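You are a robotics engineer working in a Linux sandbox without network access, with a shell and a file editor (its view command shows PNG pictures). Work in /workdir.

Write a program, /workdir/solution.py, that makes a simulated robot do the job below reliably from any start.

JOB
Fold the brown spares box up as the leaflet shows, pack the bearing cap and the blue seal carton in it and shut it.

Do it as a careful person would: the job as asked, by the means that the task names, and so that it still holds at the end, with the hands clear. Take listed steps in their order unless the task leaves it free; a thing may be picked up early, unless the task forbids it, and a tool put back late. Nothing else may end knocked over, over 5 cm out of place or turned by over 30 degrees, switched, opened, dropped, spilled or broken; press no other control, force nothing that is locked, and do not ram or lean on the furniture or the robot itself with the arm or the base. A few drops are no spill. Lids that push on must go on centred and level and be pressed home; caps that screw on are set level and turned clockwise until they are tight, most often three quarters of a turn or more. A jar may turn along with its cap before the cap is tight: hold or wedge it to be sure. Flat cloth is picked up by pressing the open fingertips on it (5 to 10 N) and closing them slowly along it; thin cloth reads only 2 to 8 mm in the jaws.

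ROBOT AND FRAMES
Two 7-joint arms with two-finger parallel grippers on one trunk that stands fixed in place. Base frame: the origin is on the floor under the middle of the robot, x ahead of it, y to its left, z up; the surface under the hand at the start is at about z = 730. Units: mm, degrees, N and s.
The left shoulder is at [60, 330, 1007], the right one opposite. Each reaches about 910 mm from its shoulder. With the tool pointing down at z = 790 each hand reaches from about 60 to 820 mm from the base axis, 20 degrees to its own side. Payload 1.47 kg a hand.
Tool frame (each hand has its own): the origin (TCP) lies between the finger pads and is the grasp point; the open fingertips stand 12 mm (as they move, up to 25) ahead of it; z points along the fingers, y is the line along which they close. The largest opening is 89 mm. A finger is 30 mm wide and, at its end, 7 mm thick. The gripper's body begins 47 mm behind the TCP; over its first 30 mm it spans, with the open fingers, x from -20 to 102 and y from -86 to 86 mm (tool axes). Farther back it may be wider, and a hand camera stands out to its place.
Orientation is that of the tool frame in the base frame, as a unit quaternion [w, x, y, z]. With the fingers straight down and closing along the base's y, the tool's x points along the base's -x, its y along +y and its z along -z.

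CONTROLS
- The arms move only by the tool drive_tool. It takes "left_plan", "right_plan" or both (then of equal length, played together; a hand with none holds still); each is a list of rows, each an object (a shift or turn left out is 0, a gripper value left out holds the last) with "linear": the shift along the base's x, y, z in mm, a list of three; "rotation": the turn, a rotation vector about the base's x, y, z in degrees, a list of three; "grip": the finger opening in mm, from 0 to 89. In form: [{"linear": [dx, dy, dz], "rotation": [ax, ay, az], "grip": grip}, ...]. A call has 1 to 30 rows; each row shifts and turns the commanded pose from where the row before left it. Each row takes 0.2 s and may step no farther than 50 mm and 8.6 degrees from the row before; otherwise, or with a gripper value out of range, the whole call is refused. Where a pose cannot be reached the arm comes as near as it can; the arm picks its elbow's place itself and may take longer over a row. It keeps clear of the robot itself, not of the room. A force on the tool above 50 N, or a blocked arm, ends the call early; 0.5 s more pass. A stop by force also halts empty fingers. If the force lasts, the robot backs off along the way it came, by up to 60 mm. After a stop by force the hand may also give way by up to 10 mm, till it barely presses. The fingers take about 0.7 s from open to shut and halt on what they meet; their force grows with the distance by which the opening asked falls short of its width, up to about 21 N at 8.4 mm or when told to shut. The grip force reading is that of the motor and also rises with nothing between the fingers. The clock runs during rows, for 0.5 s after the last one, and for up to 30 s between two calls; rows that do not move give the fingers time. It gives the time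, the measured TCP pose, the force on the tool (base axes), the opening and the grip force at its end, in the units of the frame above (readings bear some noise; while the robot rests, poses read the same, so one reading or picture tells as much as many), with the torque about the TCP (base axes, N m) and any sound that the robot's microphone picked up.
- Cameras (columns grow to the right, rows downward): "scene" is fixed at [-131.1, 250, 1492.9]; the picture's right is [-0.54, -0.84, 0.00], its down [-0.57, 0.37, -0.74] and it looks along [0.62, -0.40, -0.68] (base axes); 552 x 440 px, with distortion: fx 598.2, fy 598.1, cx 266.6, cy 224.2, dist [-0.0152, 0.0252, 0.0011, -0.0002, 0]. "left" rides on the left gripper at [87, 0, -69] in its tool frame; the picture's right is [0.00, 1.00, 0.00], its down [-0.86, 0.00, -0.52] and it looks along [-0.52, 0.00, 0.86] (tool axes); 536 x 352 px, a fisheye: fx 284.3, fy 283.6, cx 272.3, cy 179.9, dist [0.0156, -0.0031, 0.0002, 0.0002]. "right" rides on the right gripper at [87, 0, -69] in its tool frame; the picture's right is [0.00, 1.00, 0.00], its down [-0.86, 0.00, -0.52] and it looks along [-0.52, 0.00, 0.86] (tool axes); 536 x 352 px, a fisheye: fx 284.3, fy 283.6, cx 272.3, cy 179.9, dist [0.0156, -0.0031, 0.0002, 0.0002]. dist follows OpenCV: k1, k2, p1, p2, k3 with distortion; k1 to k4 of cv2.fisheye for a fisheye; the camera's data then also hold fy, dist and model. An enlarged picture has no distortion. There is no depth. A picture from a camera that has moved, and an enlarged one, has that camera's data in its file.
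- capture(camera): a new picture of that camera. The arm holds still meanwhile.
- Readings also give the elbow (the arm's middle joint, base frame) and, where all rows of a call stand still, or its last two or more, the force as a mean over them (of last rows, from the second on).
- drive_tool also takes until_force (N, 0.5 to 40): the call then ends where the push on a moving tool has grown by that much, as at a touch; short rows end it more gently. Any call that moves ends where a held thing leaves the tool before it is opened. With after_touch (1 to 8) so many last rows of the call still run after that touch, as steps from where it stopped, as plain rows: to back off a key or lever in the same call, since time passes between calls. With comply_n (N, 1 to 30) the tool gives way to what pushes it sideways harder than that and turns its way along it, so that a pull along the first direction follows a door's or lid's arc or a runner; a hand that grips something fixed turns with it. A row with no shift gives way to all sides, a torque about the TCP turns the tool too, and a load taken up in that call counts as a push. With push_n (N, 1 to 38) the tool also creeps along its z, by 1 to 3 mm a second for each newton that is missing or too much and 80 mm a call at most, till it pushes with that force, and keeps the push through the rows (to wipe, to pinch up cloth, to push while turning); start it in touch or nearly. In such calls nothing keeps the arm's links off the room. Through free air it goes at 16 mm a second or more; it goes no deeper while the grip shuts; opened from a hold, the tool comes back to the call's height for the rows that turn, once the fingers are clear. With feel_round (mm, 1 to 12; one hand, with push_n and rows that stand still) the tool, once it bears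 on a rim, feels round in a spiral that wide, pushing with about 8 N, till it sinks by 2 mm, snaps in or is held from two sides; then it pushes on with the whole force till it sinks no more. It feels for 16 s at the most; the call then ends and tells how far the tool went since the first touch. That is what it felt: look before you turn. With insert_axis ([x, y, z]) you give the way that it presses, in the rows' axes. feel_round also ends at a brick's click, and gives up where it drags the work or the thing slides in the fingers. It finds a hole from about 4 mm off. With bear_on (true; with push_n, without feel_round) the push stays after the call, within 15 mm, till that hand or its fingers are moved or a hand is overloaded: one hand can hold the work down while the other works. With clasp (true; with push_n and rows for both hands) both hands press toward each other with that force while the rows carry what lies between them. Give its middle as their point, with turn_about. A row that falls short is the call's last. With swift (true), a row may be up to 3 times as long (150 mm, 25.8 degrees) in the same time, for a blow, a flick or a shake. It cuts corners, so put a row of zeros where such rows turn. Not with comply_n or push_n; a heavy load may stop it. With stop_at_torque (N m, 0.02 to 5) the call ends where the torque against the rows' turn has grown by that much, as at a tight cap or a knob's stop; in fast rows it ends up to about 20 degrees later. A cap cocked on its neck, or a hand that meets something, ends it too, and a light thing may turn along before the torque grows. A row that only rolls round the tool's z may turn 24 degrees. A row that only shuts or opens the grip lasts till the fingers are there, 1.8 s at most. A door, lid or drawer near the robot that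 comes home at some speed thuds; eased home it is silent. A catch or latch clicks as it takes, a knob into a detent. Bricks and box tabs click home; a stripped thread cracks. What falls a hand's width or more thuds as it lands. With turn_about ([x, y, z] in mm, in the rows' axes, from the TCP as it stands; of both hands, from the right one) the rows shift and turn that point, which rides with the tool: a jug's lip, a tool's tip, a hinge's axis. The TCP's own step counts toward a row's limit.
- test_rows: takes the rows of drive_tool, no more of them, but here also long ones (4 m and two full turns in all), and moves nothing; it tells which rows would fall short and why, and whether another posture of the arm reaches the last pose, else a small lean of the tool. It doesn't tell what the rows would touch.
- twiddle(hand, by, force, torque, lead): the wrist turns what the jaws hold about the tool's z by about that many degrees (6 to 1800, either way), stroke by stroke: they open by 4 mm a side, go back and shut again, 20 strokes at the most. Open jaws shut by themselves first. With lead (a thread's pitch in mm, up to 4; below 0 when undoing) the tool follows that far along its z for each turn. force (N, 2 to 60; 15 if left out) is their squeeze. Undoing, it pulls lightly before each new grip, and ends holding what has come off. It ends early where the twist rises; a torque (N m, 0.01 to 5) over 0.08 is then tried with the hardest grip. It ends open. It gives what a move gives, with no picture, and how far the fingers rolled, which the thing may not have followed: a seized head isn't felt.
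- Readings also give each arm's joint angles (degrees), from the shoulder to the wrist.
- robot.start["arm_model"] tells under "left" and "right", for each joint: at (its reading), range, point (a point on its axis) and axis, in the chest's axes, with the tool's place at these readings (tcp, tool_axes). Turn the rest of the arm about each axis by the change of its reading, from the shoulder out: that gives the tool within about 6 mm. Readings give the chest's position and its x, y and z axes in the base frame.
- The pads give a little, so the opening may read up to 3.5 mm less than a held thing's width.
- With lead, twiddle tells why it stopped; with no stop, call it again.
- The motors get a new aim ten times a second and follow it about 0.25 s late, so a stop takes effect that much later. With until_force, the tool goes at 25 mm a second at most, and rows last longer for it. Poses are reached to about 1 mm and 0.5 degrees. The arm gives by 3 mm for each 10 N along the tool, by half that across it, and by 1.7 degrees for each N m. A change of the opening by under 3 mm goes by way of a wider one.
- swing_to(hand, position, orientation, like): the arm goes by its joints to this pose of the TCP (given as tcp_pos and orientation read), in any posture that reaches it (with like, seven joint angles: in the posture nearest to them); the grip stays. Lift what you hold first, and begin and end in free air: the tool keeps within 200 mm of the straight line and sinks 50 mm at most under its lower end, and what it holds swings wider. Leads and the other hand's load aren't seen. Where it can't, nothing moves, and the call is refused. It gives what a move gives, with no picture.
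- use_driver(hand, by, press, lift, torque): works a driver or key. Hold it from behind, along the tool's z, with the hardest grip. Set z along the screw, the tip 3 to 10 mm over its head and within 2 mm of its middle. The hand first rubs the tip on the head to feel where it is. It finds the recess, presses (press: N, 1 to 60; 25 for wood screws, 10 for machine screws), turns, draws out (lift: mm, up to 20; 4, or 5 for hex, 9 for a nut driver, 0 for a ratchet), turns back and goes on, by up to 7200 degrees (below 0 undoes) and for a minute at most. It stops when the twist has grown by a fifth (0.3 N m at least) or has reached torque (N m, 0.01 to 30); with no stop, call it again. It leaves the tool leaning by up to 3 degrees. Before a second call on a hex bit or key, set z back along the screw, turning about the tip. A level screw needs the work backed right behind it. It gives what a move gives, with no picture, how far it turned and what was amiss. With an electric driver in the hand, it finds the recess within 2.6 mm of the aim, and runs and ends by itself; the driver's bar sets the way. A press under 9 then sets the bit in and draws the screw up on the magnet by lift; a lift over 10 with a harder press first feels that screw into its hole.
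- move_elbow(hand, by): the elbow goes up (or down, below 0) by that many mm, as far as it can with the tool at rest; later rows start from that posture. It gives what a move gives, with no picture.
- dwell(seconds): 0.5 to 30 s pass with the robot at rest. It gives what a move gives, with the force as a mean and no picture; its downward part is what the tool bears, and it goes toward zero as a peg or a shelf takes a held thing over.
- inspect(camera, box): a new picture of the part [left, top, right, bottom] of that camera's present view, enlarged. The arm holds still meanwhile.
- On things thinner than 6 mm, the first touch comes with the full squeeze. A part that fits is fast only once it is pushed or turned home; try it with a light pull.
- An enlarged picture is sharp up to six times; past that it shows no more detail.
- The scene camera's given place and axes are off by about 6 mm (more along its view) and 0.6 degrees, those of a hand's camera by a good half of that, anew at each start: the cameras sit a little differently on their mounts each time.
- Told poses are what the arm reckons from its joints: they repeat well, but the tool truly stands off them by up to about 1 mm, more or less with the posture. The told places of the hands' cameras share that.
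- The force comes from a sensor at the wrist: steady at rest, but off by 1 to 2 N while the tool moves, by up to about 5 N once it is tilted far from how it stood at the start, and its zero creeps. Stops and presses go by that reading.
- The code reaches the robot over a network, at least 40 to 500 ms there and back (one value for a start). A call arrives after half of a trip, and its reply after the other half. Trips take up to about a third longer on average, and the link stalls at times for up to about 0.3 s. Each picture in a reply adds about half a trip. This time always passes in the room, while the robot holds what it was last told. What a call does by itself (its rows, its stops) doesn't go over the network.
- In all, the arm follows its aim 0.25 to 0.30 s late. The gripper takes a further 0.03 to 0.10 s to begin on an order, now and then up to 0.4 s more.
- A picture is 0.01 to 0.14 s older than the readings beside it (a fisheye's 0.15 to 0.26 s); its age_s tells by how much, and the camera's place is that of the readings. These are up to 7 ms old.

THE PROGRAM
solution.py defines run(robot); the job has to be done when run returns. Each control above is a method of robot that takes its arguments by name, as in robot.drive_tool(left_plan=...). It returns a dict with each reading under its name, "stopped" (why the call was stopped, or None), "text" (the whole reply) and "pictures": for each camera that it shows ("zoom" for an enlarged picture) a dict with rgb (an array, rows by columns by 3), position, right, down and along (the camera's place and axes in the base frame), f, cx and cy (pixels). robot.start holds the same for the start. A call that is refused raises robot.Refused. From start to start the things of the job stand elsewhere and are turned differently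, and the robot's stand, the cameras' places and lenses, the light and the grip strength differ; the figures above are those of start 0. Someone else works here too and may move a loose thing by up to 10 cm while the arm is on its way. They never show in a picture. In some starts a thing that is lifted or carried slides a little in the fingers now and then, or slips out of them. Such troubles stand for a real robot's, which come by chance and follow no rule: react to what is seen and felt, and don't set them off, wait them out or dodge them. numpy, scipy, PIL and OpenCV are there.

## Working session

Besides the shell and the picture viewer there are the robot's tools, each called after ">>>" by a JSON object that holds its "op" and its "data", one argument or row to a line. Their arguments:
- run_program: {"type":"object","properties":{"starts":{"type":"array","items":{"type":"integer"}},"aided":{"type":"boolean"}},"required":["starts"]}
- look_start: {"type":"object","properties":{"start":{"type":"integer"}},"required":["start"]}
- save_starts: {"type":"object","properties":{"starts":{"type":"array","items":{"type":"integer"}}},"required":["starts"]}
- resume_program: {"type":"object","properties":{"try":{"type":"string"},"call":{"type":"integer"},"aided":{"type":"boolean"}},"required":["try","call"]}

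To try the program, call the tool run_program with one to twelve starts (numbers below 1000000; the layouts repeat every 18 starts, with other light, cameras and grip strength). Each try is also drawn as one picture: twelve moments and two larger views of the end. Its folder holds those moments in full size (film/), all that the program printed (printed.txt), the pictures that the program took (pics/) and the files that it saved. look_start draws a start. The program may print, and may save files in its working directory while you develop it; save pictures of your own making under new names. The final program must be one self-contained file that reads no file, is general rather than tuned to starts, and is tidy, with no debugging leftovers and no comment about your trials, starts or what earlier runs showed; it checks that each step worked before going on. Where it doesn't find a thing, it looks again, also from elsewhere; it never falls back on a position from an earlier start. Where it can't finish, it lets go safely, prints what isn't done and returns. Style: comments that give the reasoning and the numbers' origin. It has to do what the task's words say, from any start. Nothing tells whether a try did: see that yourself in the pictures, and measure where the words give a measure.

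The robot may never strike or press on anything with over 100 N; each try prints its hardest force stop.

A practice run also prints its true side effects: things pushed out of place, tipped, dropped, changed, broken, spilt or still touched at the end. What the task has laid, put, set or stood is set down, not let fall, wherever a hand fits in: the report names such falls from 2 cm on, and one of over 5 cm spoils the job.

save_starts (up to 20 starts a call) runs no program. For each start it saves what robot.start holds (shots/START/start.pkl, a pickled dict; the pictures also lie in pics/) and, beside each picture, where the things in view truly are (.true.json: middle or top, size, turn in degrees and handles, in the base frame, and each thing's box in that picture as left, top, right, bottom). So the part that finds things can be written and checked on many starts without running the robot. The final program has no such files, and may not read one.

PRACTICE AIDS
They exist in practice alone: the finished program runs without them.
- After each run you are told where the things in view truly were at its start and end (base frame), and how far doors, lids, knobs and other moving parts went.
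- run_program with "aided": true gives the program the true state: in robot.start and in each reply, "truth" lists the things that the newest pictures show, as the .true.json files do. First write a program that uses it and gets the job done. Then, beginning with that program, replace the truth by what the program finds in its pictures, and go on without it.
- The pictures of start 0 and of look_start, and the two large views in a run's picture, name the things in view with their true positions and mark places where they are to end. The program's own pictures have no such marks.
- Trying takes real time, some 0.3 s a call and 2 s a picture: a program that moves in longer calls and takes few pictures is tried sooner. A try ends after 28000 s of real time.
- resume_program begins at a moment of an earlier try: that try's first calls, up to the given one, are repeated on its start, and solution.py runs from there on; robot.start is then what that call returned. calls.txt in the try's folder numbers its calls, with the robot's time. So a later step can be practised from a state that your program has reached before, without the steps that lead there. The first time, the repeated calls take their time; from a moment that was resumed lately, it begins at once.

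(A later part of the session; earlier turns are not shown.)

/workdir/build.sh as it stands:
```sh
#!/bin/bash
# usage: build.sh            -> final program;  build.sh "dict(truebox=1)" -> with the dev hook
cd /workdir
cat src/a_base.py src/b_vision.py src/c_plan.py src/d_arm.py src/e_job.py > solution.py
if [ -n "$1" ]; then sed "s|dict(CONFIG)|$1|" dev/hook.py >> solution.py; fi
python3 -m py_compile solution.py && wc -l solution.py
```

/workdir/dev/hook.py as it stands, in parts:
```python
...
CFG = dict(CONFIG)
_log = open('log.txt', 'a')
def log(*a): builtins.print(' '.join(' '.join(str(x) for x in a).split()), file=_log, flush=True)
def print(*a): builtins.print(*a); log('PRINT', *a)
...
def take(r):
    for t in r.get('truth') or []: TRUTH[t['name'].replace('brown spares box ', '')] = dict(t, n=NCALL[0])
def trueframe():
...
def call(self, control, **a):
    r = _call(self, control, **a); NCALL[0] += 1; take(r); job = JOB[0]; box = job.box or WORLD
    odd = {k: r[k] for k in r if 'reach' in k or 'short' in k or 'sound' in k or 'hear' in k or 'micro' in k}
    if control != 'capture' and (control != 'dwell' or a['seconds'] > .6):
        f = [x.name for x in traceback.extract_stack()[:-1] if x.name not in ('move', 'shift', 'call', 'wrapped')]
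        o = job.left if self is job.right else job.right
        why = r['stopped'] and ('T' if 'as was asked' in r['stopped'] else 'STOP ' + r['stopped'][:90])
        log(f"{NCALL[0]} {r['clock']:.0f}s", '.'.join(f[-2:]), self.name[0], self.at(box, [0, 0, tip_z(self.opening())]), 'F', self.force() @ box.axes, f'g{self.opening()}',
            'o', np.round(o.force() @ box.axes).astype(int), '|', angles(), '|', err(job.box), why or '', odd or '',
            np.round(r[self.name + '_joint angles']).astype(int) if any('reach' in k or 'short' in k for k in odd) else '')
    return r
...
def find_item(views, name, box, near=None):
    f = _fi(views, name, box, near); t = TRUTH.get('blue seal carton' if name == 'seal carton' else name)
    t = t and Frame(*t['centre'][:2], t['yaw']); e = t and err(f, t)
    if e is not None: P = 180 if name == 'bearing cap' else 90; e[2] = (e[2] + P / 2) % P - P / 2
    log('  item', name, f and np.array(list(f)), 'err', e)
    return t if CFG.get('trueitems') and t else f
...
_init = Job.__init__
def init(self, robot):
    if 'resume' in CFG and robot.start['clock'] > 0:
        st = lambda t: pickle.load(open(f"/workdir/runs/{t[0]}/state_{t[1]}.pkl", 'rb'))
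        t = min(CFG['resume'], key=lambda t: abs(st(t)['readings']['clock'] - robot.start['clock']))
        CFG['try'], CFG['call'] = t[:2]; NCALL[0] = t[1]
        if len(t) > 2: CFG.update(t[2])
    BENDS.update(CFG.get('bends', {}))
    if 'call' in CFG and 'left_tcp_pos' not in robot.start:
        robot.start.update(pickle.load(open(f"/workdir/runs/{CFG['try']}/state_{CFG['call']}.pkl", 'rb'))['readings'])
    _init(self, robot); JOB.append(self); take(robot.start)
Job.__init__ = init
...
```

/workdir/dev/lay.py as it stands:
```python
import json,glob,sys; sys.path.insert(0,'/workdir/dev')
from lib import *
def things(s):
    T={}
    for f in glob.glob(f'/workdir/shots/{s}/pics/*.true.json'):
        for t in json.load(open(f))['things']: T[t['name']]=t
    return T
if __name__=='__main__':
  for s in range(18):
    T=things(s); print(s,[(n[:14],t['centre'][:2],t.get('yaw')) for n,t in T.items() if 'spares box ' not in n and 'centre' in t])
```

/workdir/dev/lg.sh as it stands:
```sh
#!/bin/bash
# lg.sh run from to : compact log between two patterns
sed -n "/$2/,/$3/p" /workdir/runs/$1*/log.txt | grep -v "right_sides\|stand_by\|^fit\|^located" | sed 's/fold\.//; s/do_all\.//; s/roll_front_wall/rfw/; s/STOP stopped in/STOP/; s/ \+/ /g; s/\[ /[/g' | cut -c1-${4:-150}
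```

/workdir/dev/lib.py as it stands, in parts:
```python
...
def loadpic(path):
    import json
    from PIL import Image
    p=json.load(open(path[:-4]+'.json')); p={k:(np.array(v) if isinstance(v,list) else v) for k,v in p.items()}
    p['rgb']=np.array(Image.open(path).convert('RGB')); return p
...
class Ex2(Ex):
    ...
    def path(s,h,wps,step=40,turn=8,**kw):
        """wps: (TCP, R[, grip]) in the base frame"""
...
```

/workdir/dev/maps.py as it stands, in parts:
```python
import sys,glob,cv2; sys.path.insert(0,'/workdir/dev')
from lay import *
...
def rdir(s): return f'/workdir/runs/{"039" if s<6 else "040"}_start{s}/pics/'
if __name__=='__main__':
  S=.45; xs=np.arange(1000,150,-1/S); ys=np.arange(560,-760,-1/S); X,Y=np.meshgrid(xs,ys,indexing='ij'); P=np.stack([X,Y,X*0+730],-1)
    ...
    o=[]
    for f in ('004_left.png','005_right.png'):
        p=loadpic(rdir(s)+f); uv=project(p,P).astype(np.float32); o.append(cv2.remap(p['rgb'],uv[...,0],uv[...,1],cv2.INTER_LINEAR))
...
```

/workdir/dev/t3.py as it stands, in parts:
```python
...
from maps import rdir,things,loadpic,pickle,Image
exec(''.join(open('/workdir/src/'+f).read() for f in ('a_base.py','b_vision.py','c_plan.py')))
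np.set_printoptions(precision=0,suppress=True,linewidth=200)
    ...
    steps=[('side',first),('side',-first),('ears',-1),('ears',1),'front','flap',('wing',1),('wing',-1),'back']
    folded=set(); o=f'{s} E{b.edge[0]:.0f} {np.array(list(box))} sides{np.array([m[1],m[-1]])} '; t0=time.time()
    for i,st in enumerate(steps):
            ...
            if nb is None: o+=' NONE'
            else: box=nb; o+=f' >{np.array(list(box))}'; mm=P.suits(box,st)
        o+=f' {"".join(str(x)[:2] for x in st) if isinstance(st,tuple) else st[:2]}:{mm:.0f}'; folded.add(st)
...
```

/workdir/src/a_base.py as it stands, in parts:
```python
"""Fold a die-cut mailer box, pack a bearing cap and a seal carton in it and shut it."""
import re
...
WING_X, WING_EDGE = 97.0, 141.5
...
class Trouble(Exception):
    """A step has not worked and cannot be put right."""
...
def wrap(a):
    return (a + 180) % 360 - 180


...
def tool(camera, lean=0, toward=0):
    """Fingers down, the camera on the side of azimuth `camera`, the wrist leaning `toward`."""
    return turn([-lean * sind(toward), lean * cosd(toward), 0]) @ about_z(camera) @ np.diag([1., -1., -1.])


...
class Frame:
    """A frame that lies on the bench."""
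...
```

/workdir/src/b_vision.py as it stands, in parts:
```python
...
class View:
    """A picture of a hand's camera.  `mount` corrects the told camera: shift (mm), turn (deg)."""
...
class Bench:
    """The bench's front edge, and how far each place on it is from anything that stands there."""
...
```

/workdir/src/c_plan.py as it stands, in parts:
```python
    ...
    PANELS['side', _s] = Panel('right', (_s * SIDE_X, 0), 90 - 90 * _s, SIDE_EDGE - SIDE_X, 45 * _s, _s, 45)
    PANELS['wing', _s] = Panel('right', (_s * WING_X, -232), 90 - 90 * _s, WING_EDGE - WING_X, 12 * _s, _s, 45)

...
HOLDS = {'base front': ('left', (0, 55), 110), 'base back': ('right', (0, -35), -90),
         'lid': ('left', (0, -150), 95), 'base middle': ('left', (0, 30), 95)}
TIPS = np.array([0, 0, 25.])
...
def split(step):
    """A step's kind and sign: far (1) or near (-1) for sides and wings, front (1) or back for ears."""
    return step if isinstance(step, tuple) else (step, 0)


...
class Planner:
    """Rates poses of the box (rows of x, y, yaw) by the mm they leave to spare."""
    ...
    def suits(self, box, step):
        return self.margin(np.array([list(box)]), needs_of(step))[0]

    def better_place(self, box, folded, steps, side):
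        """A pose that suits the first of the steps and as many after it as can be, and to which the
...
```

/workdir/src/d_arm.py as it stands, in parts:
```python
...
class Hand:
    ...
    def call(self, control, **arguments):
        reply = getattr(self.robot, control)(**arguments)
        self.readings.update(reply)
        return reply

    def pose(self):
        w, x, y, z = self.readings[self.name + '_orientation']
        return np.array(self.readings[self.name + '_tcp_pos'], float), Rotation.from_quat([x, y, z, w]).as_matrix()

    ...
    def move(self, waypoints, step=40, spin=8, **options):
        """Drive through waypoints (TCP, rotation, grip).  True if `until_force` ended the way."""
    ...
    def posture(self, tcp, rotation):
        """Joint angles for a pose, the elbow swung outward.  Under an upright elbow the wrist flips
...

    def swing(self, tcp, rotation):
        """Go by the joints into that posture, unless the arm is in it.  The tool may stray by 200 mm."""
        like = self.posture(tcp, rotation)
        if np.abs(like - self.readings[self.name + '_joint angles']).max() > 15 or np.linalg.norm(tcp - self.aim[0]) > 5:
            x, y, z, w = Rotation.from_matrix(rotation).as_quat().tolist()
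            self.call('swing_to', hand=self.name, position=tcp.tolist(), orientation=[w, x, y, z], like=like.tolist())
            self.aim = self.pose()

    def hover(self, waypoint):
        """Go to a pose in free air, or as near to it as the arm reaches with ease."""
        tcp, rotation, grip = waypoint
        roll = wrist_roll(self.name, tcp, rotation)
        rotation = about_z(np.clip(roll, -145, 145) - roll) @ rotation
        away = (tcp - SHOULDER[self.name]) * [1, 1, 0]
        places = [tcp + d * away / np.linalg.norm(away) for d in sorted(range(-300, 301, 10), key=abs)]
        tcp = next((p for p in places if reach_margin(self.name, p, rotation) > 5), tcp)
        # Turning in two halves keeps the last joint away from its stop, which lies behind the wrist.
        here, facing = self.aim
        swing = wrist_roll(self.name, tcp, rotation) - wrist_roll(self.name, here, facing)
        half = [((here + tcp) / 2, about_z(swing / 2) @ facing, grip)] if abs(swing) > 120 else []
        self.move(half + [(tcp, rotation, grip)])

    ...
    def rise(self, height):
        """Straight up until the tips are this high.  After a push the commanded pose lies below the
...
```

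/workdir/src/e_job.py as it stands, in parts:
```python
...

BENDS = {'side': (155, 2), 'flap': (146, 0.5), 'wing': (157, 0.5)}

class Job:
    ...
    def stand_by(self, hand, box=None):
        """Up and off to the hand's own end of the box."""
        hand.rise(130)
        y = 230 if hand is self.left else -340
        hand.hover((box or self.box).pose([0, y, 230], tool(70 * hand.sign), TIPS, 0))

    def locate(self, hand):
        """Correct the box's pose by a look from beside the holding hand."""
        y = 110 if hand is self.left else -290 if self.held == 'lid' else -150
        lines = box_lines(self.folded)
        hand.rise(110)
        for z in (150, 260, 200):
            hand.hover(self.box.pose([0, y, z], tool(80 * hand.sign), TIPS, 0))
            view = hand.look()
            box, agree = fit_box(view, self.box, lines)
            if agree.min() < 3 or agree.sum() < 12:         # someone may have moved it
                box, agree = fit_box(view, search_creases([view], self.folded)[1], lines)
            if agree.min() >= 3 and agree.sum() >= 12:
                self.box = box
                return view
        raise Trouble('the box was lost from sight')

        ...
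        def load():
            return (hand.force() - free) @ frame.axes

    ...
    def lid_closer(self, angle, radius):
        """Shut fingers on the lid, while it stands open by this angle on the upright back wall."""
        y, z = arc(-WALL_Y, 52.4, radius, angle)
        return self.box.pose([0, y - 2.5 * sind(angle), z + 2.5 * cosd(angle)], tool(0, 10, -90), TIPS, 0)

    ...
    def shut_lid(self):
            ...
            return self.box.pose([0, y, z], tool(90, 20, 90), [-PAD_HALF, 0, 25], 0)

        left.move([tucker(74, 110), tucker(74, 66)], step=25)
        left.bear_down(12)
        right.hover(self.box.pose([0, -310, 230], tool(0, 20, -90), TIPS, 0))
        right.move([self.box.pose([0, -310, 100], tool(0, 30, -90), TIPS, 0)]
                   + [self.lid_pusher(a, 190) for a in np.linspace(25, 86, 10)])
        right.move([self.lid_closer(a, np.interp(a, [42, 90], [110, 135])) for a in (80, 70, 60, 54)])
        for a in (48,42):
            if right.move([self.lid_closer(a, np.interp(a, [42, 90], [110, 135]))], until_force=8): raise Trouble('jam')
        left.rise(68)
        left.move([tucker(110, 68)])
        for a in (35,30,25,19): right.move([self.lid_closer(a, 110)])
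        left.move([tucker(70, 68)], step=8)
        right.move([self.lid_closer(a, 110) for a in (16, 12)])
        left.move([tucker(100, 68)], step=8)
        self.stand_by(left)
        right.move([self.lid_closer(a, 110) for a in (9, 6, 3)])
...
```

```bash
cd /workdir && cat dev/maps.py | head -12; cat > dev/t4.py <<'E'
import sys,time; sys.path.insert(0,'/workdir/dev')
from maps import rdir,things,loadpic,pickle,Image
exec(''.join(open('/workdir/src/'+f).read() for f in ('a_base.py','b_vision.py','c_plan.py')))
np.set_printoptions(precision=0,suppress=True,linewidth=200)
import os
def layout(s):
    f=f'/workdir/tmp/lay{s}.pkl'
    if not os.path.exists(f):
        V=[View(loadpic(rdir(s)+f)) for f in ('004_left.png','005_right.png')]; T=things(s)
        t=T['brown spares box']; box=Frame(*t['centre'][:2],wrap(t['yaw']+180))
        its={n:Frame(*T[tn]['centre'][:2],T[tn]['yaw']) for n,tn in (('bearing cap','bearing cap'),('seal carton','blue seal carton'))}
        b=Bench(V,box,its.values()); taken=b.distance==0
        row=taken[np.argmin(abs(b.XS-500))]; free=np.where(~row&(b.YS<200)&(b.YS>-800))[0]; lo=free.min()
        taken[np.ix_(b.XS<470,(np.arange(len(b.YS))>=lo)&(b.YS<205))]=False
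        pickle.dump((list(box),{k:list(v) for k,v in its.items()},b.edge,ndimage.distance_transform_edt(~taken)*3),open(f,'wb'))
    box,its,edge,d=pickle.load(open(f,'rb')); b=Bench.__new__(Bench); b.edge,b.distance=edge,d
    return Frame(*box),{k:Frame(*v) for k,v in its.items()},b
if __name__=='__main__':
  exec(sys.argv[1] if len(sys.argv)>1 else '')
  for s in range(18):
    box,its,b=layout(s)
    P=Planner(b,its); m={k:P.suits(box,('side',k)) for k in (1,-1)}; first=max(m,key=m.get)
    steps=[('side',first),('side',-first),('ears',-1),('ears',1),'front','flap',('wing',1),('wing',-1),'back']
    folded=set(); o=f'{s} E{b.edge[0]:.0f} {np.array(list(box))} '+' '.join(str(i.origin[:2]) for i in its.values()); t0=time.time()
    for i,st in enumerate(steps):
        mm=P.suits(box,st)
        if i and mm<0:
            k=max([k for k in (1,-1) if ('side',k) in folded],key=lambda k:P.suits(box,('handle',k)))
            nb=P.better_place(box,folded,steps[i:],k)
            if nb is None: o+=' NONE'
            else: box=nb; o+=f' >{np.array(list(box))}'; mm=P.suits(box,st)
        o+=f' {"".join(str(x)[:1] for x in st) if isinstance(st,tuple) else st[:2]}:{mm:.0f}'; folded.add(st)
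    print(' '.join(o.split()).replace('[ ','['))
E
python3 dev/t4.py "HOLDS['lid']=('left',(0,-165),95)"; python3 - <<'E'
from PIL import Image
im=Image.open('/workdir/runs/048_start6/film/10_187s.png').crop((410,95,575,345)).resize((825,1250),Image.LANCZOS)
import glob
print(glob.glob('/workdir/runs/00[0-9]*/pics/*zoom*.png')[:10], glob.glob('/workdir/pics/*')[:10])
E
```

```text
import sys,glob,cv2; sys.path.insert(0,'/workdir/dev')
from lay import *
from PIL import Image
def rdir(s): return f'/workdir/runs/{"039" if s<6 else "040"}_start{s}/pics/'
if __name__=='__main__':
  S=.45; xs=np.arange(1000,150,-1/S); ys=np.arange(560,-760,-1/S); X,Y=np.meshgrid(xs,ys,indexing='ij'); P=np.stack([X,Y,X*0+730],-1)
  ims=[]
  for s in range(18):
    o=[]
    for f in ('004_left.png','005_right.png'):
        p=loadpic(rdir(s)+f); uv=project(p,P).astype(np.float32); o.append(cv2.remap(p['rgb'],uv[...,0],uv[...,1],cv2.INTER_LINEAR))
    im=np.where((Y>30)[...,None],o[0],o[1]).copy()
0 E277 [436. -212. 11.] [547. 160.] [483. 58.] s1:22 >[468. -192. 15.] s-:20 e-:20 e1:40 fr:30 >[452. -152. 6.] fl:25 w1:25 w-:25 ba:29
1 E377 [540. -25. -6.] [662. 188.] [652. 337.] s1:7 >[548. -45. 3.] s-:9 e-:29 e1:11 fr:51 fl:45 w1:21 w-:31 ba:65
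2 E382 [635. -262. 6.] [608. -2.] [569. 83.] s-:9 >[539. -262. 6.] s1:24 e-:44 >[499. -262. 24.] e1:-4 >[531. -182. 24.] fr:27 >[507. -132. -6.] fl:14 w1:14 >[507. -152. 6.] w-:-8 ba:20
3 E285 [455. -123. 17.] [527. 169.] [343. 176.] s1:24 s-:20 e-:24 e1:40 fr:53 fl:9 >[447. -103. 9.] w1:24 w-:24 ba:29
4 E270 [442. -197. 13.] [553. 180.] [403. 141.] s1:20 >[474. -127. 9.] s-:24 e-:47 e1:54 fr:27 fl:25 w1:25 w-:25 ba:30
5 E274 [462. -151. -7.] [540. 170.] [665. 44.] s1:74 >[478. -121. 3.] s-:25 e-:61 e1:26 fr:66 fl:37 w1:37 w-:29 ba:44
6 E185 [417. -201. -26.] [450. 87.] [295. 138.] s1:51 >[473. -141. -6.] s-:11 e-:12 e1:6 >[473. -161. -21.] fr:35 fl:32 w1:32 >[473. -141. 3.] w-:24 ba:40
7 E226 [475. -197. -44.] [375. 50.] [414. 161.] s1:34 >[475. -177. 9.] s-:15 e-:17 e1:26 fr:17 >[571. -7. -24.] fl:84 w1:24 w-:25 ba:64
8 E278 [497. -330. -14.] [537. 137.] [450. -36.] s1:30 s-:5 e-:30 >[409. -290. 15.] e1:15 fr:15 >[441. -170. 6.] fl:16 w1:16 w-:16 ba:26
9 E280 [441. -4. -9.] [689. 107.] [508. 283.] s1:51 >[465. -4. 9.] s-:28 e-:72 e1:28 fr:54 fl:39 w1:39 w-:39 ba:47
10 E279 [487. -113. 10.] [611. 147.] [368. 161.] s-:42 s1:21 e-:20 e1:53 fr:63 fl:27 >[431. -3. 12.] w1:24 w-:25 ba:35
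11 E226 [407. -27. 17.] [320. 314.] [435. 273.] s1:34 s-:18 e-:34 e1:41 fr:63 fl:13 >[375. 103. 18.] w1:27 w-:26 ba:30
12 E281 [567. -110. -16.] [501. 120.] [395. 47.] s-:41 >[479. -210. 15.] s1:20 e-:20 e1:21 fr:29 >[455. -150. 6.] fl:25 w1:25 w-:25 ba:30
13 E324 [508. -164. 9.] [677. 141.] [515. 129.] s1:46 s-:26 e-:46 e1:6 fr:46 >[484. -124. 9.] fl:25 w1:25 w-:25 ba:31
14 E275 [493. -146. -5.] [739. 85.] [572. 98.] s1:47 s-:27 e-:62 >[477. -136. 3.] e1:30 fr:46 fl:25 w1:25 w-:25 ba:42
15 E279 [495. -163. -32.] [672. 158.] [544. 105.] s1:42 s-:1 e-:66 >[447. -153. 6.] e1:53 fr:62 fl:25 w1:21 w-:21 ba:29
16 E330 [520. -34. -5.] [403. 305.] [596. 217.] s-:22 s1:15 e-:38 e1:22 fr:24 fl:69 w1:33 w-:16 ba:80
17 E232 [382. -170. 17.] [592. -7.] [376. 94.] s1:2 >[486. -330. -3.] s-:16 e-:14 >[414. -180. 9.] e1:12 fr:30 fl:12 w1:12 w-:12 ba:14
['/workdir/runs/004_start14/pics/021_zoom.png', '/workdir/runs/004_start14/pics/004_zoom.png', '/workdir/runs/004_start14/pics/008_zoom.png', '/workdir/runs/004_start14/pics/005_zoom.png', '/workdir/runs/004_start14/pics/022_zoom.png', '/workdir/runs/004_start14/pics/012_zoom.png', '/workdir/runs/004_start14/pics/016_zoom.png', '/workdir/runs/004_start14/pics/025_zoom.png', '/workdir/runs/004_start14/pics/017_zoom.png', '/workdir/runs/004_start14/pics/026_zoom.png'] []
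```

```bash
cd /workdir && python3 - <<'E'
s=open('src/d_arm.py').read()
old=s[s.index("    def swing(self"):s.index("    def hover(self")]
new='''    def in_posture(self):
        return np.abs(self.posture(*self.pose()) - self.readings[self.name + '_joint angles']).max() < 35

    def swing(self, tcp, rotation):
        """Go by the joints into that posture.  The tool may stray by 200 mm on the way."""
        x, y, z, w = Rotation.from_matrix(rotation).as_quat().tolist()
        self.call('swing_to', hand=self.name, position=tcp.tolist(), orientation=[w, x, y, z],
                  like=self.posture(tcp, rotation).tolist())
        self.aim = self.pose()

'''
s=s.replace(old,new); open('src/d_arm.py','w').write(s)
e=open('src/e_job.py').read()
e=e.replace("""        hand.hover((box or self.box).pose([0, y, 230], tool(70 * hand.sign), TIPS, 0))
""","""        hand.hover((box or self.box).pose([0, y, 230], tool(70 * hand.sign), TIPS, 0))
        if not hand.in_posture():
            hand.swing(*hand.aim)
""")
e=e.replace("""            hand.rise(110)
            above, near""","""            hand.rise(110)
            if not hand.in_posture():
                self.stand_by(hand)
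            above, near""")
e=e.replace("""        hand.rise(110)
        for z in (150, 260, 200):""","""        hand.rise(110)
        if not hand.in_posture():
            self.stand_by(hand)
        for z in (150, 260, 200):""")
e=e.replace("'wing': (157, 0.5)","'wing': (164, 2)").replace("'side': (155, 2)","'side': (153, 2)")
e=e.replace("""        for a in (48,42):
            if right.move([self.lid_closer(a, np.interp(a, [42, 90], [110, 135]))], until_force=8): raise Trouble('jam')""","""        for a in (48,42):
            if right.move([self.lid_closer(a, np.interp(a, [42, 90], [110, 135]))], until_force=14): raise Trouble('jam')""")
open('src/e_job.py','w').write(e)
c=open('src/c_plan.py').read()
c=c.replace("'lid': ('left', (0, -150), 95)","'lid': ('left', (0, -163), 95)").replace("(_s * WING_X, -232)","(_s * WING_X, -228)")
open('src/c_plan.py','w').write(c)
h=open('dev/hook.py').read()
h=h.replace("    odd = {k","    builtins.print(NCALL[0], control, self.name[0], np.round(r[self.name + '_joint angles']).astype(int) if self.name + '_joint angles' in r else '', file=_jl, flush=True)\n    odd = {k").replace("_log = open('log.txt', 'a')","_log = open('log.txt', 'a'); _jl = open('joints.txt', 'a')")
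h=h.replace("    _init(self, robot); JOB","    if 'arm_model' not in robot.start: robot.start['arm_model'] = pickle.load(open('/workdir/shots/0/start.pkl', 'rb'))['arm_model']\n    _init(self, robot); JOB")
open('dev/hook.py','w').write(h)
E
./build.sh "dict(truebox=1,trueitems=1,nopack=1,resume=[('048_start13',174,dict(bends=dict(wing=(164,2)))),('048_start16',141,dict(bends=dict(wing=(160,3),flap=(138,.5))))])"
```

```text
1422 solution.py
```

>>> {"op": "resume_program", "data": {
  "try": "048_start13",
  "call": 174,
  "aided": true
}}

```text
start 13: the program ran to its end; ended at 521 s after 95 calls; force stops 0; side effects: none; picture: runs/050_start13/film.png
truly, at the start (base frame, mm): brown spares box middle [508.0, -164.0, 731.0], turned -171.0 degrees; bearing cap middle [677.0, 141.0, 742.0], turned -42.0 degrees; brown spares box inside top [509.0, -165.0, 733.0], turned -171.0 degrees; blue seal carton middle [515.0, 129.0, 741.0], turned 132.0 degrees; brown spares box lid middle [541.0, -380.0, 731.0], turned to 0.0 degrees (shut 90.0, open 0.0); brown spares box back wall middle [525.0, -275.0, 731.0], turned to -0.0 degrees (shut 90.0, open 0.0); brown spares box left lid wing middle [657.0, -366.0, 731.0], turned to 0.0 degrees (shut 90.0, open 0.0); brown spares box right lid wing middle [426.0, -401.0, 731.0], turned to 0.0 degrees (shut 90.0, open 0.0); brown spares box left back ear middle [651.0, -255.0, 731.0], turned to 0.0 degrees (shut 90.0, open 0.0); brown spares box lid flap middle [557.0, -482.0, 731.0], turned to 0.0 degrees (shut 90.0, open 0.0); brown spares box right back ear middle [400.0, -293.0, 731.0], turned to 0.0 degrees (shut 90.0, open 0.0); brown spares box left side middle [634.0, -144.0, 731.0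], turned to 0.0 degrees (shut 90.0, open 0.0); brown spares box right side middle [383.0, -183.0, 731.0], turned to 0.0 degrees (shut 90.0, open 0.0); brown spares box inner wall middle [483.0, 4.0, 731.0], turned to -0.0 degrees (shut 90.0, open 0.0); brown spares box wall top middle [487.0, -24.0, 731.0], turned to -0.0 degrees (shut 90.0, open 0.0); brown spares box front wall middle [491.0, -52.0, 731.0], turned to -0.0 degrees (shut 90.0, open 0.0)
truly, at the end (base frame, mm): brown spares box middle [494.0, -114.0, 731.0], turned -171.0 degrees; bearing cap middle [677.0, 141.0, 742.0], turned -42.0 degrees; brown spares box inside top [495.0, -116.0, 733.0], turned -171.0 degrees; blue seal carton middle [515.0, 129.0, 741.0], turned 132.0 degrees; brown spares box wall top middle [481.0, -32.0, 783.0], turned to 81.0 degrees (shut 90.0, open 0.0); brown spares box front wall middle [480.0, -28.0, 757.0], turned to 89.5 degrees (shut 90.0, open 0.0); brown spares box lid flap middle [482.0, -40.0, 763.0], turned to 87.7 degrees (shut 90.0, open 0.0); brown spares box inner wall middle [482.0, -36.0, 759.0], turned to 98.1 degrees (shut 90.0, open 0.0); brown spares box lid middle [495.0, -121.0, 783.0], turned to 91.9 degrees (shut 90.0, open 0.0); brown spares box right lid wing middle [400.0, -133.0, 764.0], turned to 92.3 degrees (shut 90.0, open 0.0); brown spares box left lid wing middle [590.0, -102.0, 764.0], turned to 92.0 degrees (shut 90.0, open 0.0); brown spares box right side middle [394.0, -130.0, 757.0], turned to 89.5 degrees (shut 90.0, open 0.0); brown spares box left side middle [595.0, -98.0, 757.0], turned to 89.8 degrees (shut 90.0, open 0.0); brown spares box back wall middle [508.0, -201.0, 757.0], turned to 87.5 degrees (shut 90.0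, open 0.0); brown spares box left back ear middle [580.0, -185.0, 757.0], turned to 89.4 degrees (shut 90.0, open 0.0); brown spares box right back ear middle [435.0, -208.0, 757.0], turned to 89.4 degrees (shut 90.0, open 0.0)
truly, parts that move: brown spares box lid turns from 90 (shut) to 0 (open) degrees: 0 at the start, -0.2 to 92 on the way, 91.9 at the end; brown spares box back wall turns from 90 (shut) to 0 (open) degrees: -0 at the start, -0.2 to 90.5 on the way, 87.5 at the end; brown spares box left lid wing turns from 90 (shut) to 0 (open) degrees: 0 at the start, 0 to 164.3 on the way, 92 at the end; brown spares box right lid wing turns from 90 (shut) to 0 (open) degrees: 0 at the start, 0 to 164.6 on the way, 92.3 at the end; brown spares box left back ear turns from 90 (shut) to 0 (open) degrees: 0 at the start, -68.5 to 159.9 on the way, 89.4 at the end; brown spares box lid flap turns from 90 (shut) to 0 (open) degrees: 0 at the start, 0 to 146.3 on the way, 87.7 at the end; brown spares box right back ear turns from 90 (shut) to 0 (open) degrees: 0 at the start, -46.8 to 150.3 on the way, 89.4 at the end; brown spares box left side turns from 90 (shut) to 0 (open) degrees: 0 at the start, 0 to 158 on the way, 89.8 at the end
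The box is folded, packed and shut.
```

>>> {"op": "resume_program", "data": {
  "try": "048_start16",
  "call": 141,
  "aided": true
}}

```text
start 16: the program ran to its end; ended at 580 s after 123 calls; force stops 0; side effects: none; picture: runs/051_start16/film.png
truly, at the start (base frame, mm): brown spares box middle [520.0, -34.0, 731.0], turned 175.0 degrees; bearing cap middle [403.0, 305.0, 742.0], turned -150.0 degrees; brown spares box inside top [519.0, -36.0, 733.0], turned 175.0 degrees; blue seal carton middle [596.0, 217.0, 741.0], turned 127.0 degrees; brown spares box right back ear middle [384.0, -135.0, 731.0], turned to 0.0 degrees (shut 90.0, open 0.0); brown spares box back wall middle [510.0, -146.0, 731.0], turned to -0.0 degrees (shut 90.0, open 0.0); brown spares box right side middle [393.0, -23.0, 731.0], turned to 0.0 degrees (shut 90.0, open 0.0); brown spares box right lid wing middle [384.0, -246.0, 731.0], turned to 0.0 degrees (shut 90.0, open 0.0); brown spares box lid middle [501.0, -253.0, 731.0], turned to 0.0 degrees (shut 90.0, open 0.0); brown spares box left back ear middle [637.0, -157.0, 731.0], turned to 0.0 degrees (shut 90.0, open 0.0); brown spares box right front ear middle [403.0, 89.0, 731.0], turned to -0.0 degrees (shut 90.0, open 0.0); brown spares box front wall middle [529.0, 78.0, 731.0], turned to -0.0 degrees (shut 90.0, open 0.0); brown spares box left side middle [646.0, -45.0, 731.0], turned to 0.0 degrees (shut 90.0, open 0.0); brown spares box left lid wing middle [617.0, -266.0, 731.0], turned to 0.0 degrees (shut 90.0, open 0.0); brown spares box wall top middle [532.0, 106.0, 731.0], turned to -0.0 degrees (shut 90.0, open 0.0); brown spares box lid flap middle [492.0, -355.0, 731.0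], turned to 0.0 degrees (shut 90.0, open 0.0)
truly, at the end (base frame, mm): brown spares box middle [513.0, -17.0, 731.0], turned 175.0 degrees; bearing cap middle [403.0, 305.0, 742.0], turned -150.0 degrees; brown spares box inside top [513.0, -18.0, 733.0], turned 175.0 degrees; blue seal carton middle [596.0, 217.0, 741.0], turned 127.0 degrees; brown spares box wall top middle [520.0, 67.0, 783.0], turned to 81.2 degrees (shut 90.0, open 0.0); brown spares box front wall middle [521.0, 70.0, 757.0], turned to 89.5 degrees (shut 90.0, open 0.0); brown spares box inner wall middle [520.0, 63.0, 758.0], turned to 97.9 degrees (shut 90.0, open 0.0); brown spares box lid middle [513.0, -24.0, 781.0], turned to 93.7 degrees (shut 90.0, open 0.0); brown spares box right side middle [412.0, -8.0, 757.0], turned to 89.8 degrees (shut 90.0, open 0.0); brown spares box left lid wing middle [609.0, -29.0, 761.0], turned to 91.7 degrees (shut 90.0, open 0.0); brown spares box left side middle [614.0, -25.0, 757.0], turned to 89.9 degrees (shut 90.0, open 0.0); brown spares box back wall middle [506.0, -104.0, 757.0], turned to 87.6 degrees (shut 90.0, open 0.0); brown spares box right back ear middle [433.0, -94.0, 757.0], turned to 89.5 degrees (shut 90.0, open 0.0); brown spares box left back ear middle [579.0, -106.0, 757.0], turned to 89.5 degrees (shut 90.0, open 0.0); leaflet middle [810.0, -203.0, 863.0], turned -93.0 degrees; gauge caddy middle [540.0, 545.0, 748.0], turned -90.0 degrees
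truly, parts that move: brown spares box right back ear turns from 90 (shut) to 0 (open) degrees: 0 at the start, -55.8 to 152.7 on the way, 89.5 at the end; brown spares box back wall turns from 90 (shut) to 0 (open) degrees: -0 at the start, -0.1 to 90.5 on the way, 87.6 at the end; brown spares box right side turns from 90 (shut) to 0 (open) degrees: 0 at the start, 0 to 154 on the way, 89.8 at the end; brown spares box right lid wing turns from 90 (shut) to 0 (open) degrees: 0 at the start, 0 to 159.5 on the way, 91.6 at the end; brown spares box lid turns from 90 (shut) to 0 (open) degrees: 0 at the start, -1.4 to 93.7 on the way, 93.7 at the end; brown spares box left back ear turns from 90 (shut) to 0 (open) degrees: 0 at the start, -65.8 to 157.9 on the way, 89.5 at the end; brown spares box right front ear turns from 90 (shut) to 0 (open) degrees: -0 at the start, -55.8 to 152 on the way, 89.6 at the end; brown spares box front wall turns from 90 (shut) to 0 (open) degrees: -0 at the start, -0 to 90.5 on the way, 89.5 at the end
The box is folded, packed and shut.
```

```bash
cd /workdir && dev/lg.sh 050 "=====.*shut_lid" "END" 150; echo; dev/lg.sh 051 "=====.*shut_lid" "END" 150 | tail -24; grep -h "=====\|PRINT\|STOP" runs/05[01]*/log.txt | cut -c1-170; awk 'NR%4==0' runs/051*/joints.txt | tr -s ' ' | cut -c1-60 | paste - - | head -20
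```

```text
===== ('shut_lid', (), ()) call 232 [500.4 -129.2 8.8] Ls=90 Rs=89 LF=90 RF=90 LB=90 RB=84 fw=90 wt=81 iw=98 bw=34 lid=11 Lw=92 Rw=92 fl=79
236 452s locate.hover l [-0.9 109.7 149.7] F [-0.3 0.7 0.5] g0.0 o [0 0 0] | | [3.8 -5.3 -0.5]
239 455s shut_lid l [-1.2 86.8 60.8] F [0.2 1. 0.6] g0.0 o [0 0 0] | | [0.1 -0. 0.1]
240 457s bear_down.touch l [-1.2 86.8 52.7] F [-0.3 1.5 1.3] g0.0 o [0 0 0] | bw=33 | [0.2 0.2 0.3] T
241 459s shut_lid.bear_down l [-0.8 85.5 52.5] F [-2.7 3.4 11.6] g0.0 o [0 0 0] | RF=91 | [-0.2 0.6 0.1]
242 461s shut_lid.bear_down l [-0.8 86.7 52.3] F [-0.1 1.7 11.8] g0.0 o [0 0 0] | RF=90 | [-0.2 0.6 0.1]
243 464s shut_lid.hover r [0.3 -309.3 228.6] F [0.7 0.2 -0.2] g0.0 o [0 2 12] | | [-0.2 0.6 0.1]
244 467s shut_lid r [0.5 -99.5 189.6] F [0.1 -0.2 0.4] g0.0 o [-1 2 12] | bw=75 lid=20 | [-0.2 0.6 0.1]
245 469s shut_lid r [0.1 -20.5 146.5] F [-0.3 -0.8 1.3] g0.0 o [0 2 12] | bw=90 lid=37 | [-0.2 0.6 0.1]
246 470s shut_lid r [0.2 -13. 137.1] F [0.7 -0.9 1. ] g0.0 o [0 2 12] | lid=42 | [-0.2 0.6 0.1]
247 471s shut_lid r [-0.1 -6.1 126.8] F [0.5 0. 1.1] g0.0 o [0 2 12] | lid=48 | [-0.2 0.6 0.1]
248 472s shut_lid.rise l [-2.9 89.3 67.3] F [-0.1 1.1 0.7] g0.0 o [0 0 1] | | [-0.2 0.6 0.1]
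249 474s shut_lid l [-0.2 124.4 62.6] F [-0. 1.2 0.6] g0.0 o [1 0 1] | RB=90 | [0. -2.3 0.3]
250 474s shut_lid r [0.6 1.5 116. ] F [0.4 -0.6 1.1] g0.0 o [0 1 1] | lid=54 | [0.6 -4.8 0.2]
251 475s shut_lid r [0.5 7.2 107.9] F [0.2 -0.5 1. ] g0.0 o [0 1 1] | lid=58 | [0.4 -8.4 -0.1]
252 476s shut_lid r [0.1 12. 99.4] F [-0.2 0.2 1.3] g0.0 o [0 1 1] | lid=63 | [0.4 -9.4 -0. ]
253 477s shut_lid r [-0.2 16.7 89.1] F [0.9 -0. 1. ] g0.0 o [0 1 1] | lid=69 | [0.7 -10.5 0.1]
254 479s shut_lid l [0.3 84.5 62.5] F [0.1 2.3 0.8] g0.0 o [0 -1 2] | fl=122 | [0.7 -10.5 0.1]
255 480s shut_lid r [0.7 19.6 79.6] F [-0.3 -3. 7.4] g0.0 o [0 5 1] | lid=74 fl=125 | [-0.3 -10.1 0.1]
256 481s shut_lid l [0.1 114.1 62.7] F [-0.4 1.2 0.6] g0.0 o [0 0 1] | lid=76 fl=97 | [0.1 -10.2 -0.1]
259 485s shut_lid r [0.6 23.4 59.7] F [0.2 0.6 1.6] g0.0 o [0 1 0] | lid=86 fl=93 | [0.1 -10.6 0.1]
260 486s shut_lid r [0.7 23.5 55.7] F [0.4 0.8 1.7] g0.0 o [0 1 0] | lid=89 fl=92 | [0.1 -10.6 0.1]
261 487s shut_lid r [0.9 23.5 49.9] F [0.3 0.2 2.3] g0.0 o [0 1 0] | lid=92 fl=88 | [-0.3 -10.5 0.3]
262 490s shut_lid.wait r [0.8 23.4 49.9] F [0.2 0.3 2.3] g0.0 o [0 1 0] | Rs=90 | [-0.1 -10.5 0.2]
263 491s shut_lid r [0.9 23.5 49.4] F [-2.3 -1.1 9.1] g0.0 o [0 1 0] | | [-0.3 -10.5 0.3]
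264 495s shut_lid.wait r [1. 23.5 49.4] F [-1.9 -1.2 8.9] g0.0 o [0 1 0] | | [-0.3 -10.5 0.3]
265 496s shut_lid r [-0.1 22.9 56.5] F [0.4 0.5 0.2] g0.0 o [0 1 0] | bw=88 | [-0.3 -10.5 0.3]
266 497s shut_lid r [0.2 15.9 90.8] F [0.2 0.1 0.1] g0.0 o [0 1 0] | | [-0.3 -10.5 0.3]
267 498s shut_lid.rise r [0.4 15.3 130.4] F [0.2 0.5 -0.2] g0.0 o [0 1 0] | | [-0.3 -10.5 0.3]
268 518s shut_lid.wait r [0.1 15.6 130. ] F [-0.1 0.3 -0.2] g0.0 o [0 1 0] | | [-0.3 -10.5 0.3]
PRINT The box is folded, packed and shut.
END Ls=90 Rs=90 LF=90 RF=90 LB=90 RB=90 fw=90 wt=81 iw=98 bw=88 lid=92 Lw=92 Rw=92 fl=88

240 522s shut_lid r [-0.4 -21.8 146.3] F [-0.2 -0.2 0.7] g0.0 o [0 1 12] | bw=90 lid=36 | [-0.5 0.4 0.3]
241 523s shut_lid r [-0.9 -13.4 136.2] F [-0.5 0.2 1.1] g0.0 o [0 1 12] | lid=43 | [-0.5 0.4 0.3]
242 525s shut_lid r [-0.5 -7.3 125.8] F [-0.6 -1. 0.9] g0.0 o [0 1 12] | lid=48 | [-0.5 0.4 0.3]
243 527s shut_lid.rise l [-2.7 88.8 66.9] F [0.4 0.2 -0.1] g0.0 o [-1 0 1] | | [-0.7 -2.2 0.1]
244 528s shut_lid l [-0.2 124.8 63.6] F [0.3 0. 0. ] g0.0 o [-1 1 1] | LB=90 RB=90 lid=47 | [-0.6 -4.6 0.2]
245 529s shut_lid r [0.5 1.6 116.2] F [-0.8 0. 1.4] g0.0 o [0 0 0] | lid=53 | [-1.1 -8. 0.2]
246 530s shut_lid r [-0.3 6.9 107.7] F [0.3 0.1 1. ] g0.0 o [0 0 0] | lid=58 | [-1.1 -8.3 0.1]
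247 531s shut_lid r [-0.7 12.2 99.9] F [-1.1 0.4 1.5] g0.0 o [0 0 0] | lid=62 | [-0.8 -10.1 0.1]
248 532s shut_lid r [-0.5 15.9 88.9] F [-1. -0.1 1.1] g0.0 o [0 0 0] | lid=69 | [-0.9 -11.3 0.1]
249 534s shut_lid l [0. 84.3 62.2] F [-0.3 1.4 -1.4] g0.0 o [-1 0 3] | lid=68 fl=122 | [-1.1 -11.5 -0. ]
250 536s shut_lid r [0.6 19.1 79.3] F [-1.9 -3.8 8.2] g0.0 o [1 4 0] | lid=74 fl=126 | [-1.7 -11.4 0.1]
251 537s shut_lid l [0.3 114.3 62.9] F [-0. 0.1 -0.1] g0.0 o [0 0 2] | lid=76 fl=97 | [-1.4 -11.7 0.3]
254 542s shut_lid r [0. 22.6 59.2] F [-0.5 1. 1.2] g0.0 o [0 0 0] | lid=88 fl=91 | [-2.2 -13. 0.1]
255 543s shut_lid r [0. 22.4 55.3] F [-0.2 1. 1.3] g0.0 o [0 0 0] | lid=91 fl=89 | [-2.2 -13. 0.1]
256 544s shut_lid r [-0.4 22.9 50.1] F [-0.9 -0.2 3.3] g0.0 o [0 0 0] | lid=94 fl=86 | [-2.1 -13.2 0.1]
257 547s shut_lid.wait r [-0.5 23. 50. ] F [-0.7 0.1 3.4] g0.0 o [0 0 0] | | [-2.1 -13.2 0.1]
258 548s shut_lid r [-0.5 24. 49.4] F [-1.3 -0.4 7.7] g0.0 o [0 0 0] | bw=90 lid=92 fl=88 | [-2.1 -13.2 0.1]
259 552s shut_lid.wait r [-0.4 24. 49.3] F [-1.8 -0.2 8.1] g0.0 o [0 0 0] | | [-2.1 -13.2 0.1]
260 553s shut_lid r [-0.7 22.7 56.5] F [-0.7 0.9 0.2] g0.0 o [0 0 0] | bw=88 lid=94 fl=86 | [-2.1 -13.2 0.1]
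261 555s shut_lid r [-0.1 15.8 90.1] F [-0.7 0.8 0.3] g0.0 o [0 0 0] | | [-2.1 -13.2 0.1]
262 556s shut_lid.rise r [0.4 14.6 130.1] F [-0.5 0.2 0.2] g0.0 o [0 0 0] | | [-2.1 -13.2 0.1]
263 577s shut_lid.wait r [0.4 15.5 130.5] F [-1. 0.7 0.3] g0.0 o [0 0 0] | | [-2.1 -13.2 0.1]
PRINT The box is folded, packed and shut.
END Ls=90 Rs=90 LF=90 RF=90 LB=90 RB=90 fw=90 wt=81 iw=98 bw=88 lid=94 Lw=92 Rw=92 fl=86
===== ('make_ready', ('wing', 1), 7) call 174 [ 503.2 -134. 9.1] Ls=90 Rs=89 LF=90 RF=90 LB=89 RB=84 fw=90 wt=81 iw=98 fl=80
===== ('make_ready', ('wing', -1), 8) call 189 [ 503.4 -133. 9. ] Ls=90 Rs=89 LF=90 RF=90 LB=89 RB=84 fw=90 wt=81 iw=98 Lw=92 fl=80
===== ('make_ready', 'back', 35) call 204 [ 504.6 -133.7 8.3] Ls=90 Rs=89 LF=90 RF=90 LB=89 RB=84 fw=90 wt=81 iw=98 Lw=92 Rw=92 fl=80
===== ('shut_lid', (), ()) call 232 [ 500.4 -129.2 8.8] Ls=90 Rs=89 LF=90 RF=90 LB=90 RB=84 fw=90 wt=81 iw=98 bw=34 lid=11 Lw=92 Rw=92 fl=79
PRINT The box is folded, packed and shut.
===== ('make_ready', 'flap', 68) call 141 [517. -31.8 -4.6] Ls=90 Rs=90 LF=90 RF=90 LB=89 RB=86 fw=90 wt=81 iw=98
===== ('make_ready', ('wing', 1), 30) call 171 [514. -36.8 -4.6] Ls=90 Rs=90 LF=90 RF=90 LB=89 RB=86 fw=90 wt=81 iw=98 fl=76
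===== ('make_ready', ('wing', -1), 13) call 186 [513.8 -35.9 -4.4] Ls=90 Rs=90 LF=90 RF=90 LB=89 RB=86 fw=90 wt=81 iw=98 Lw=92 fl=75
===== ('make_ready', 'back', 80) call 201 [515. -36.7 -5.3] Ls=90 Rs=90 LF=90 RF=90 LB=89 RB=86 fw=90 wt=81 iw=98 Lw=92 Rw=92 fl=75
===== ('shut_lid', (), ()) call 230 [512.8 -31.7 -5.3] Ls=90 Rs=90 LF=90 RF=90 LB=89 RB=86 fw=90 wt=81 iw=98 bw=35 lid=12 Lw=92 Rw=92 fl=75
PRINT The box is folded, packed and shut.
145 drive_tool r [ 56 -15 -56 122 -14 67 80]	149 drive_tool l [ 20 4 -4 110 0 66 80]
153 drive_tool l [ 11 61 47 87 -39 32 150]	157 drive_tool r [-92 21 98 129 -26 57 106]
161 drive_tool r [-75 43 70 136 -66 41 52]	165 drive_tool r [-74 44 68 136 -68 40 53]
169 dwell r [-68 42 73 132 -56 50 49]	173 dwell r [-97 18 101 130 -22 55 102]
177 drive_tool r [-35 45 47 106 -46 54 126]	181 drive_tool r [-34 45 46 105 -46 54 126]
185 drive_tool r [-31 52 48 87 -32 77 118]	189 capture r 
193 drive_tool r [-102 -4 116 159 -6 18 120]	197 drive_tool r [-121 0 146 159 94 -3 22]
201 drive_tool r [-74 25 108 145 122 -43 -7]	205 drive_tool r [-56 50 89 93 130 -87 -69]
209 drive_tool l [-20 49 53 115 -35 26 134]	213 drive_tool l [-19 49 51 116 -35 23 134]
217 drive_tool r [-86 33 90 133 -41 54 36]	221 drive_tool r [-63 23 77 129 -45 60 47]
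225 drive_tool r [-91 56 90 135 -34 48 26]	229 drive_tool l [-30 40 66 117 -25 36 131]
233 capture l 	237 drive_tool l [-34 41 60 121 -27 34 125]
241 drive_tool r [-36 35 74 115 -33 52 57]	245 drive_tool r [-30 37 69 114 -35 50 59]
249 drive_tool l [-33 39 61 120 -25 35 125]	253 drive_tool l [-62 22 87 110 -23 71 98]
257 dwell r [-21 43 59 113 -42 43 64]	261 drive_tool r [-25 39 64 113 -38 47 62]
```

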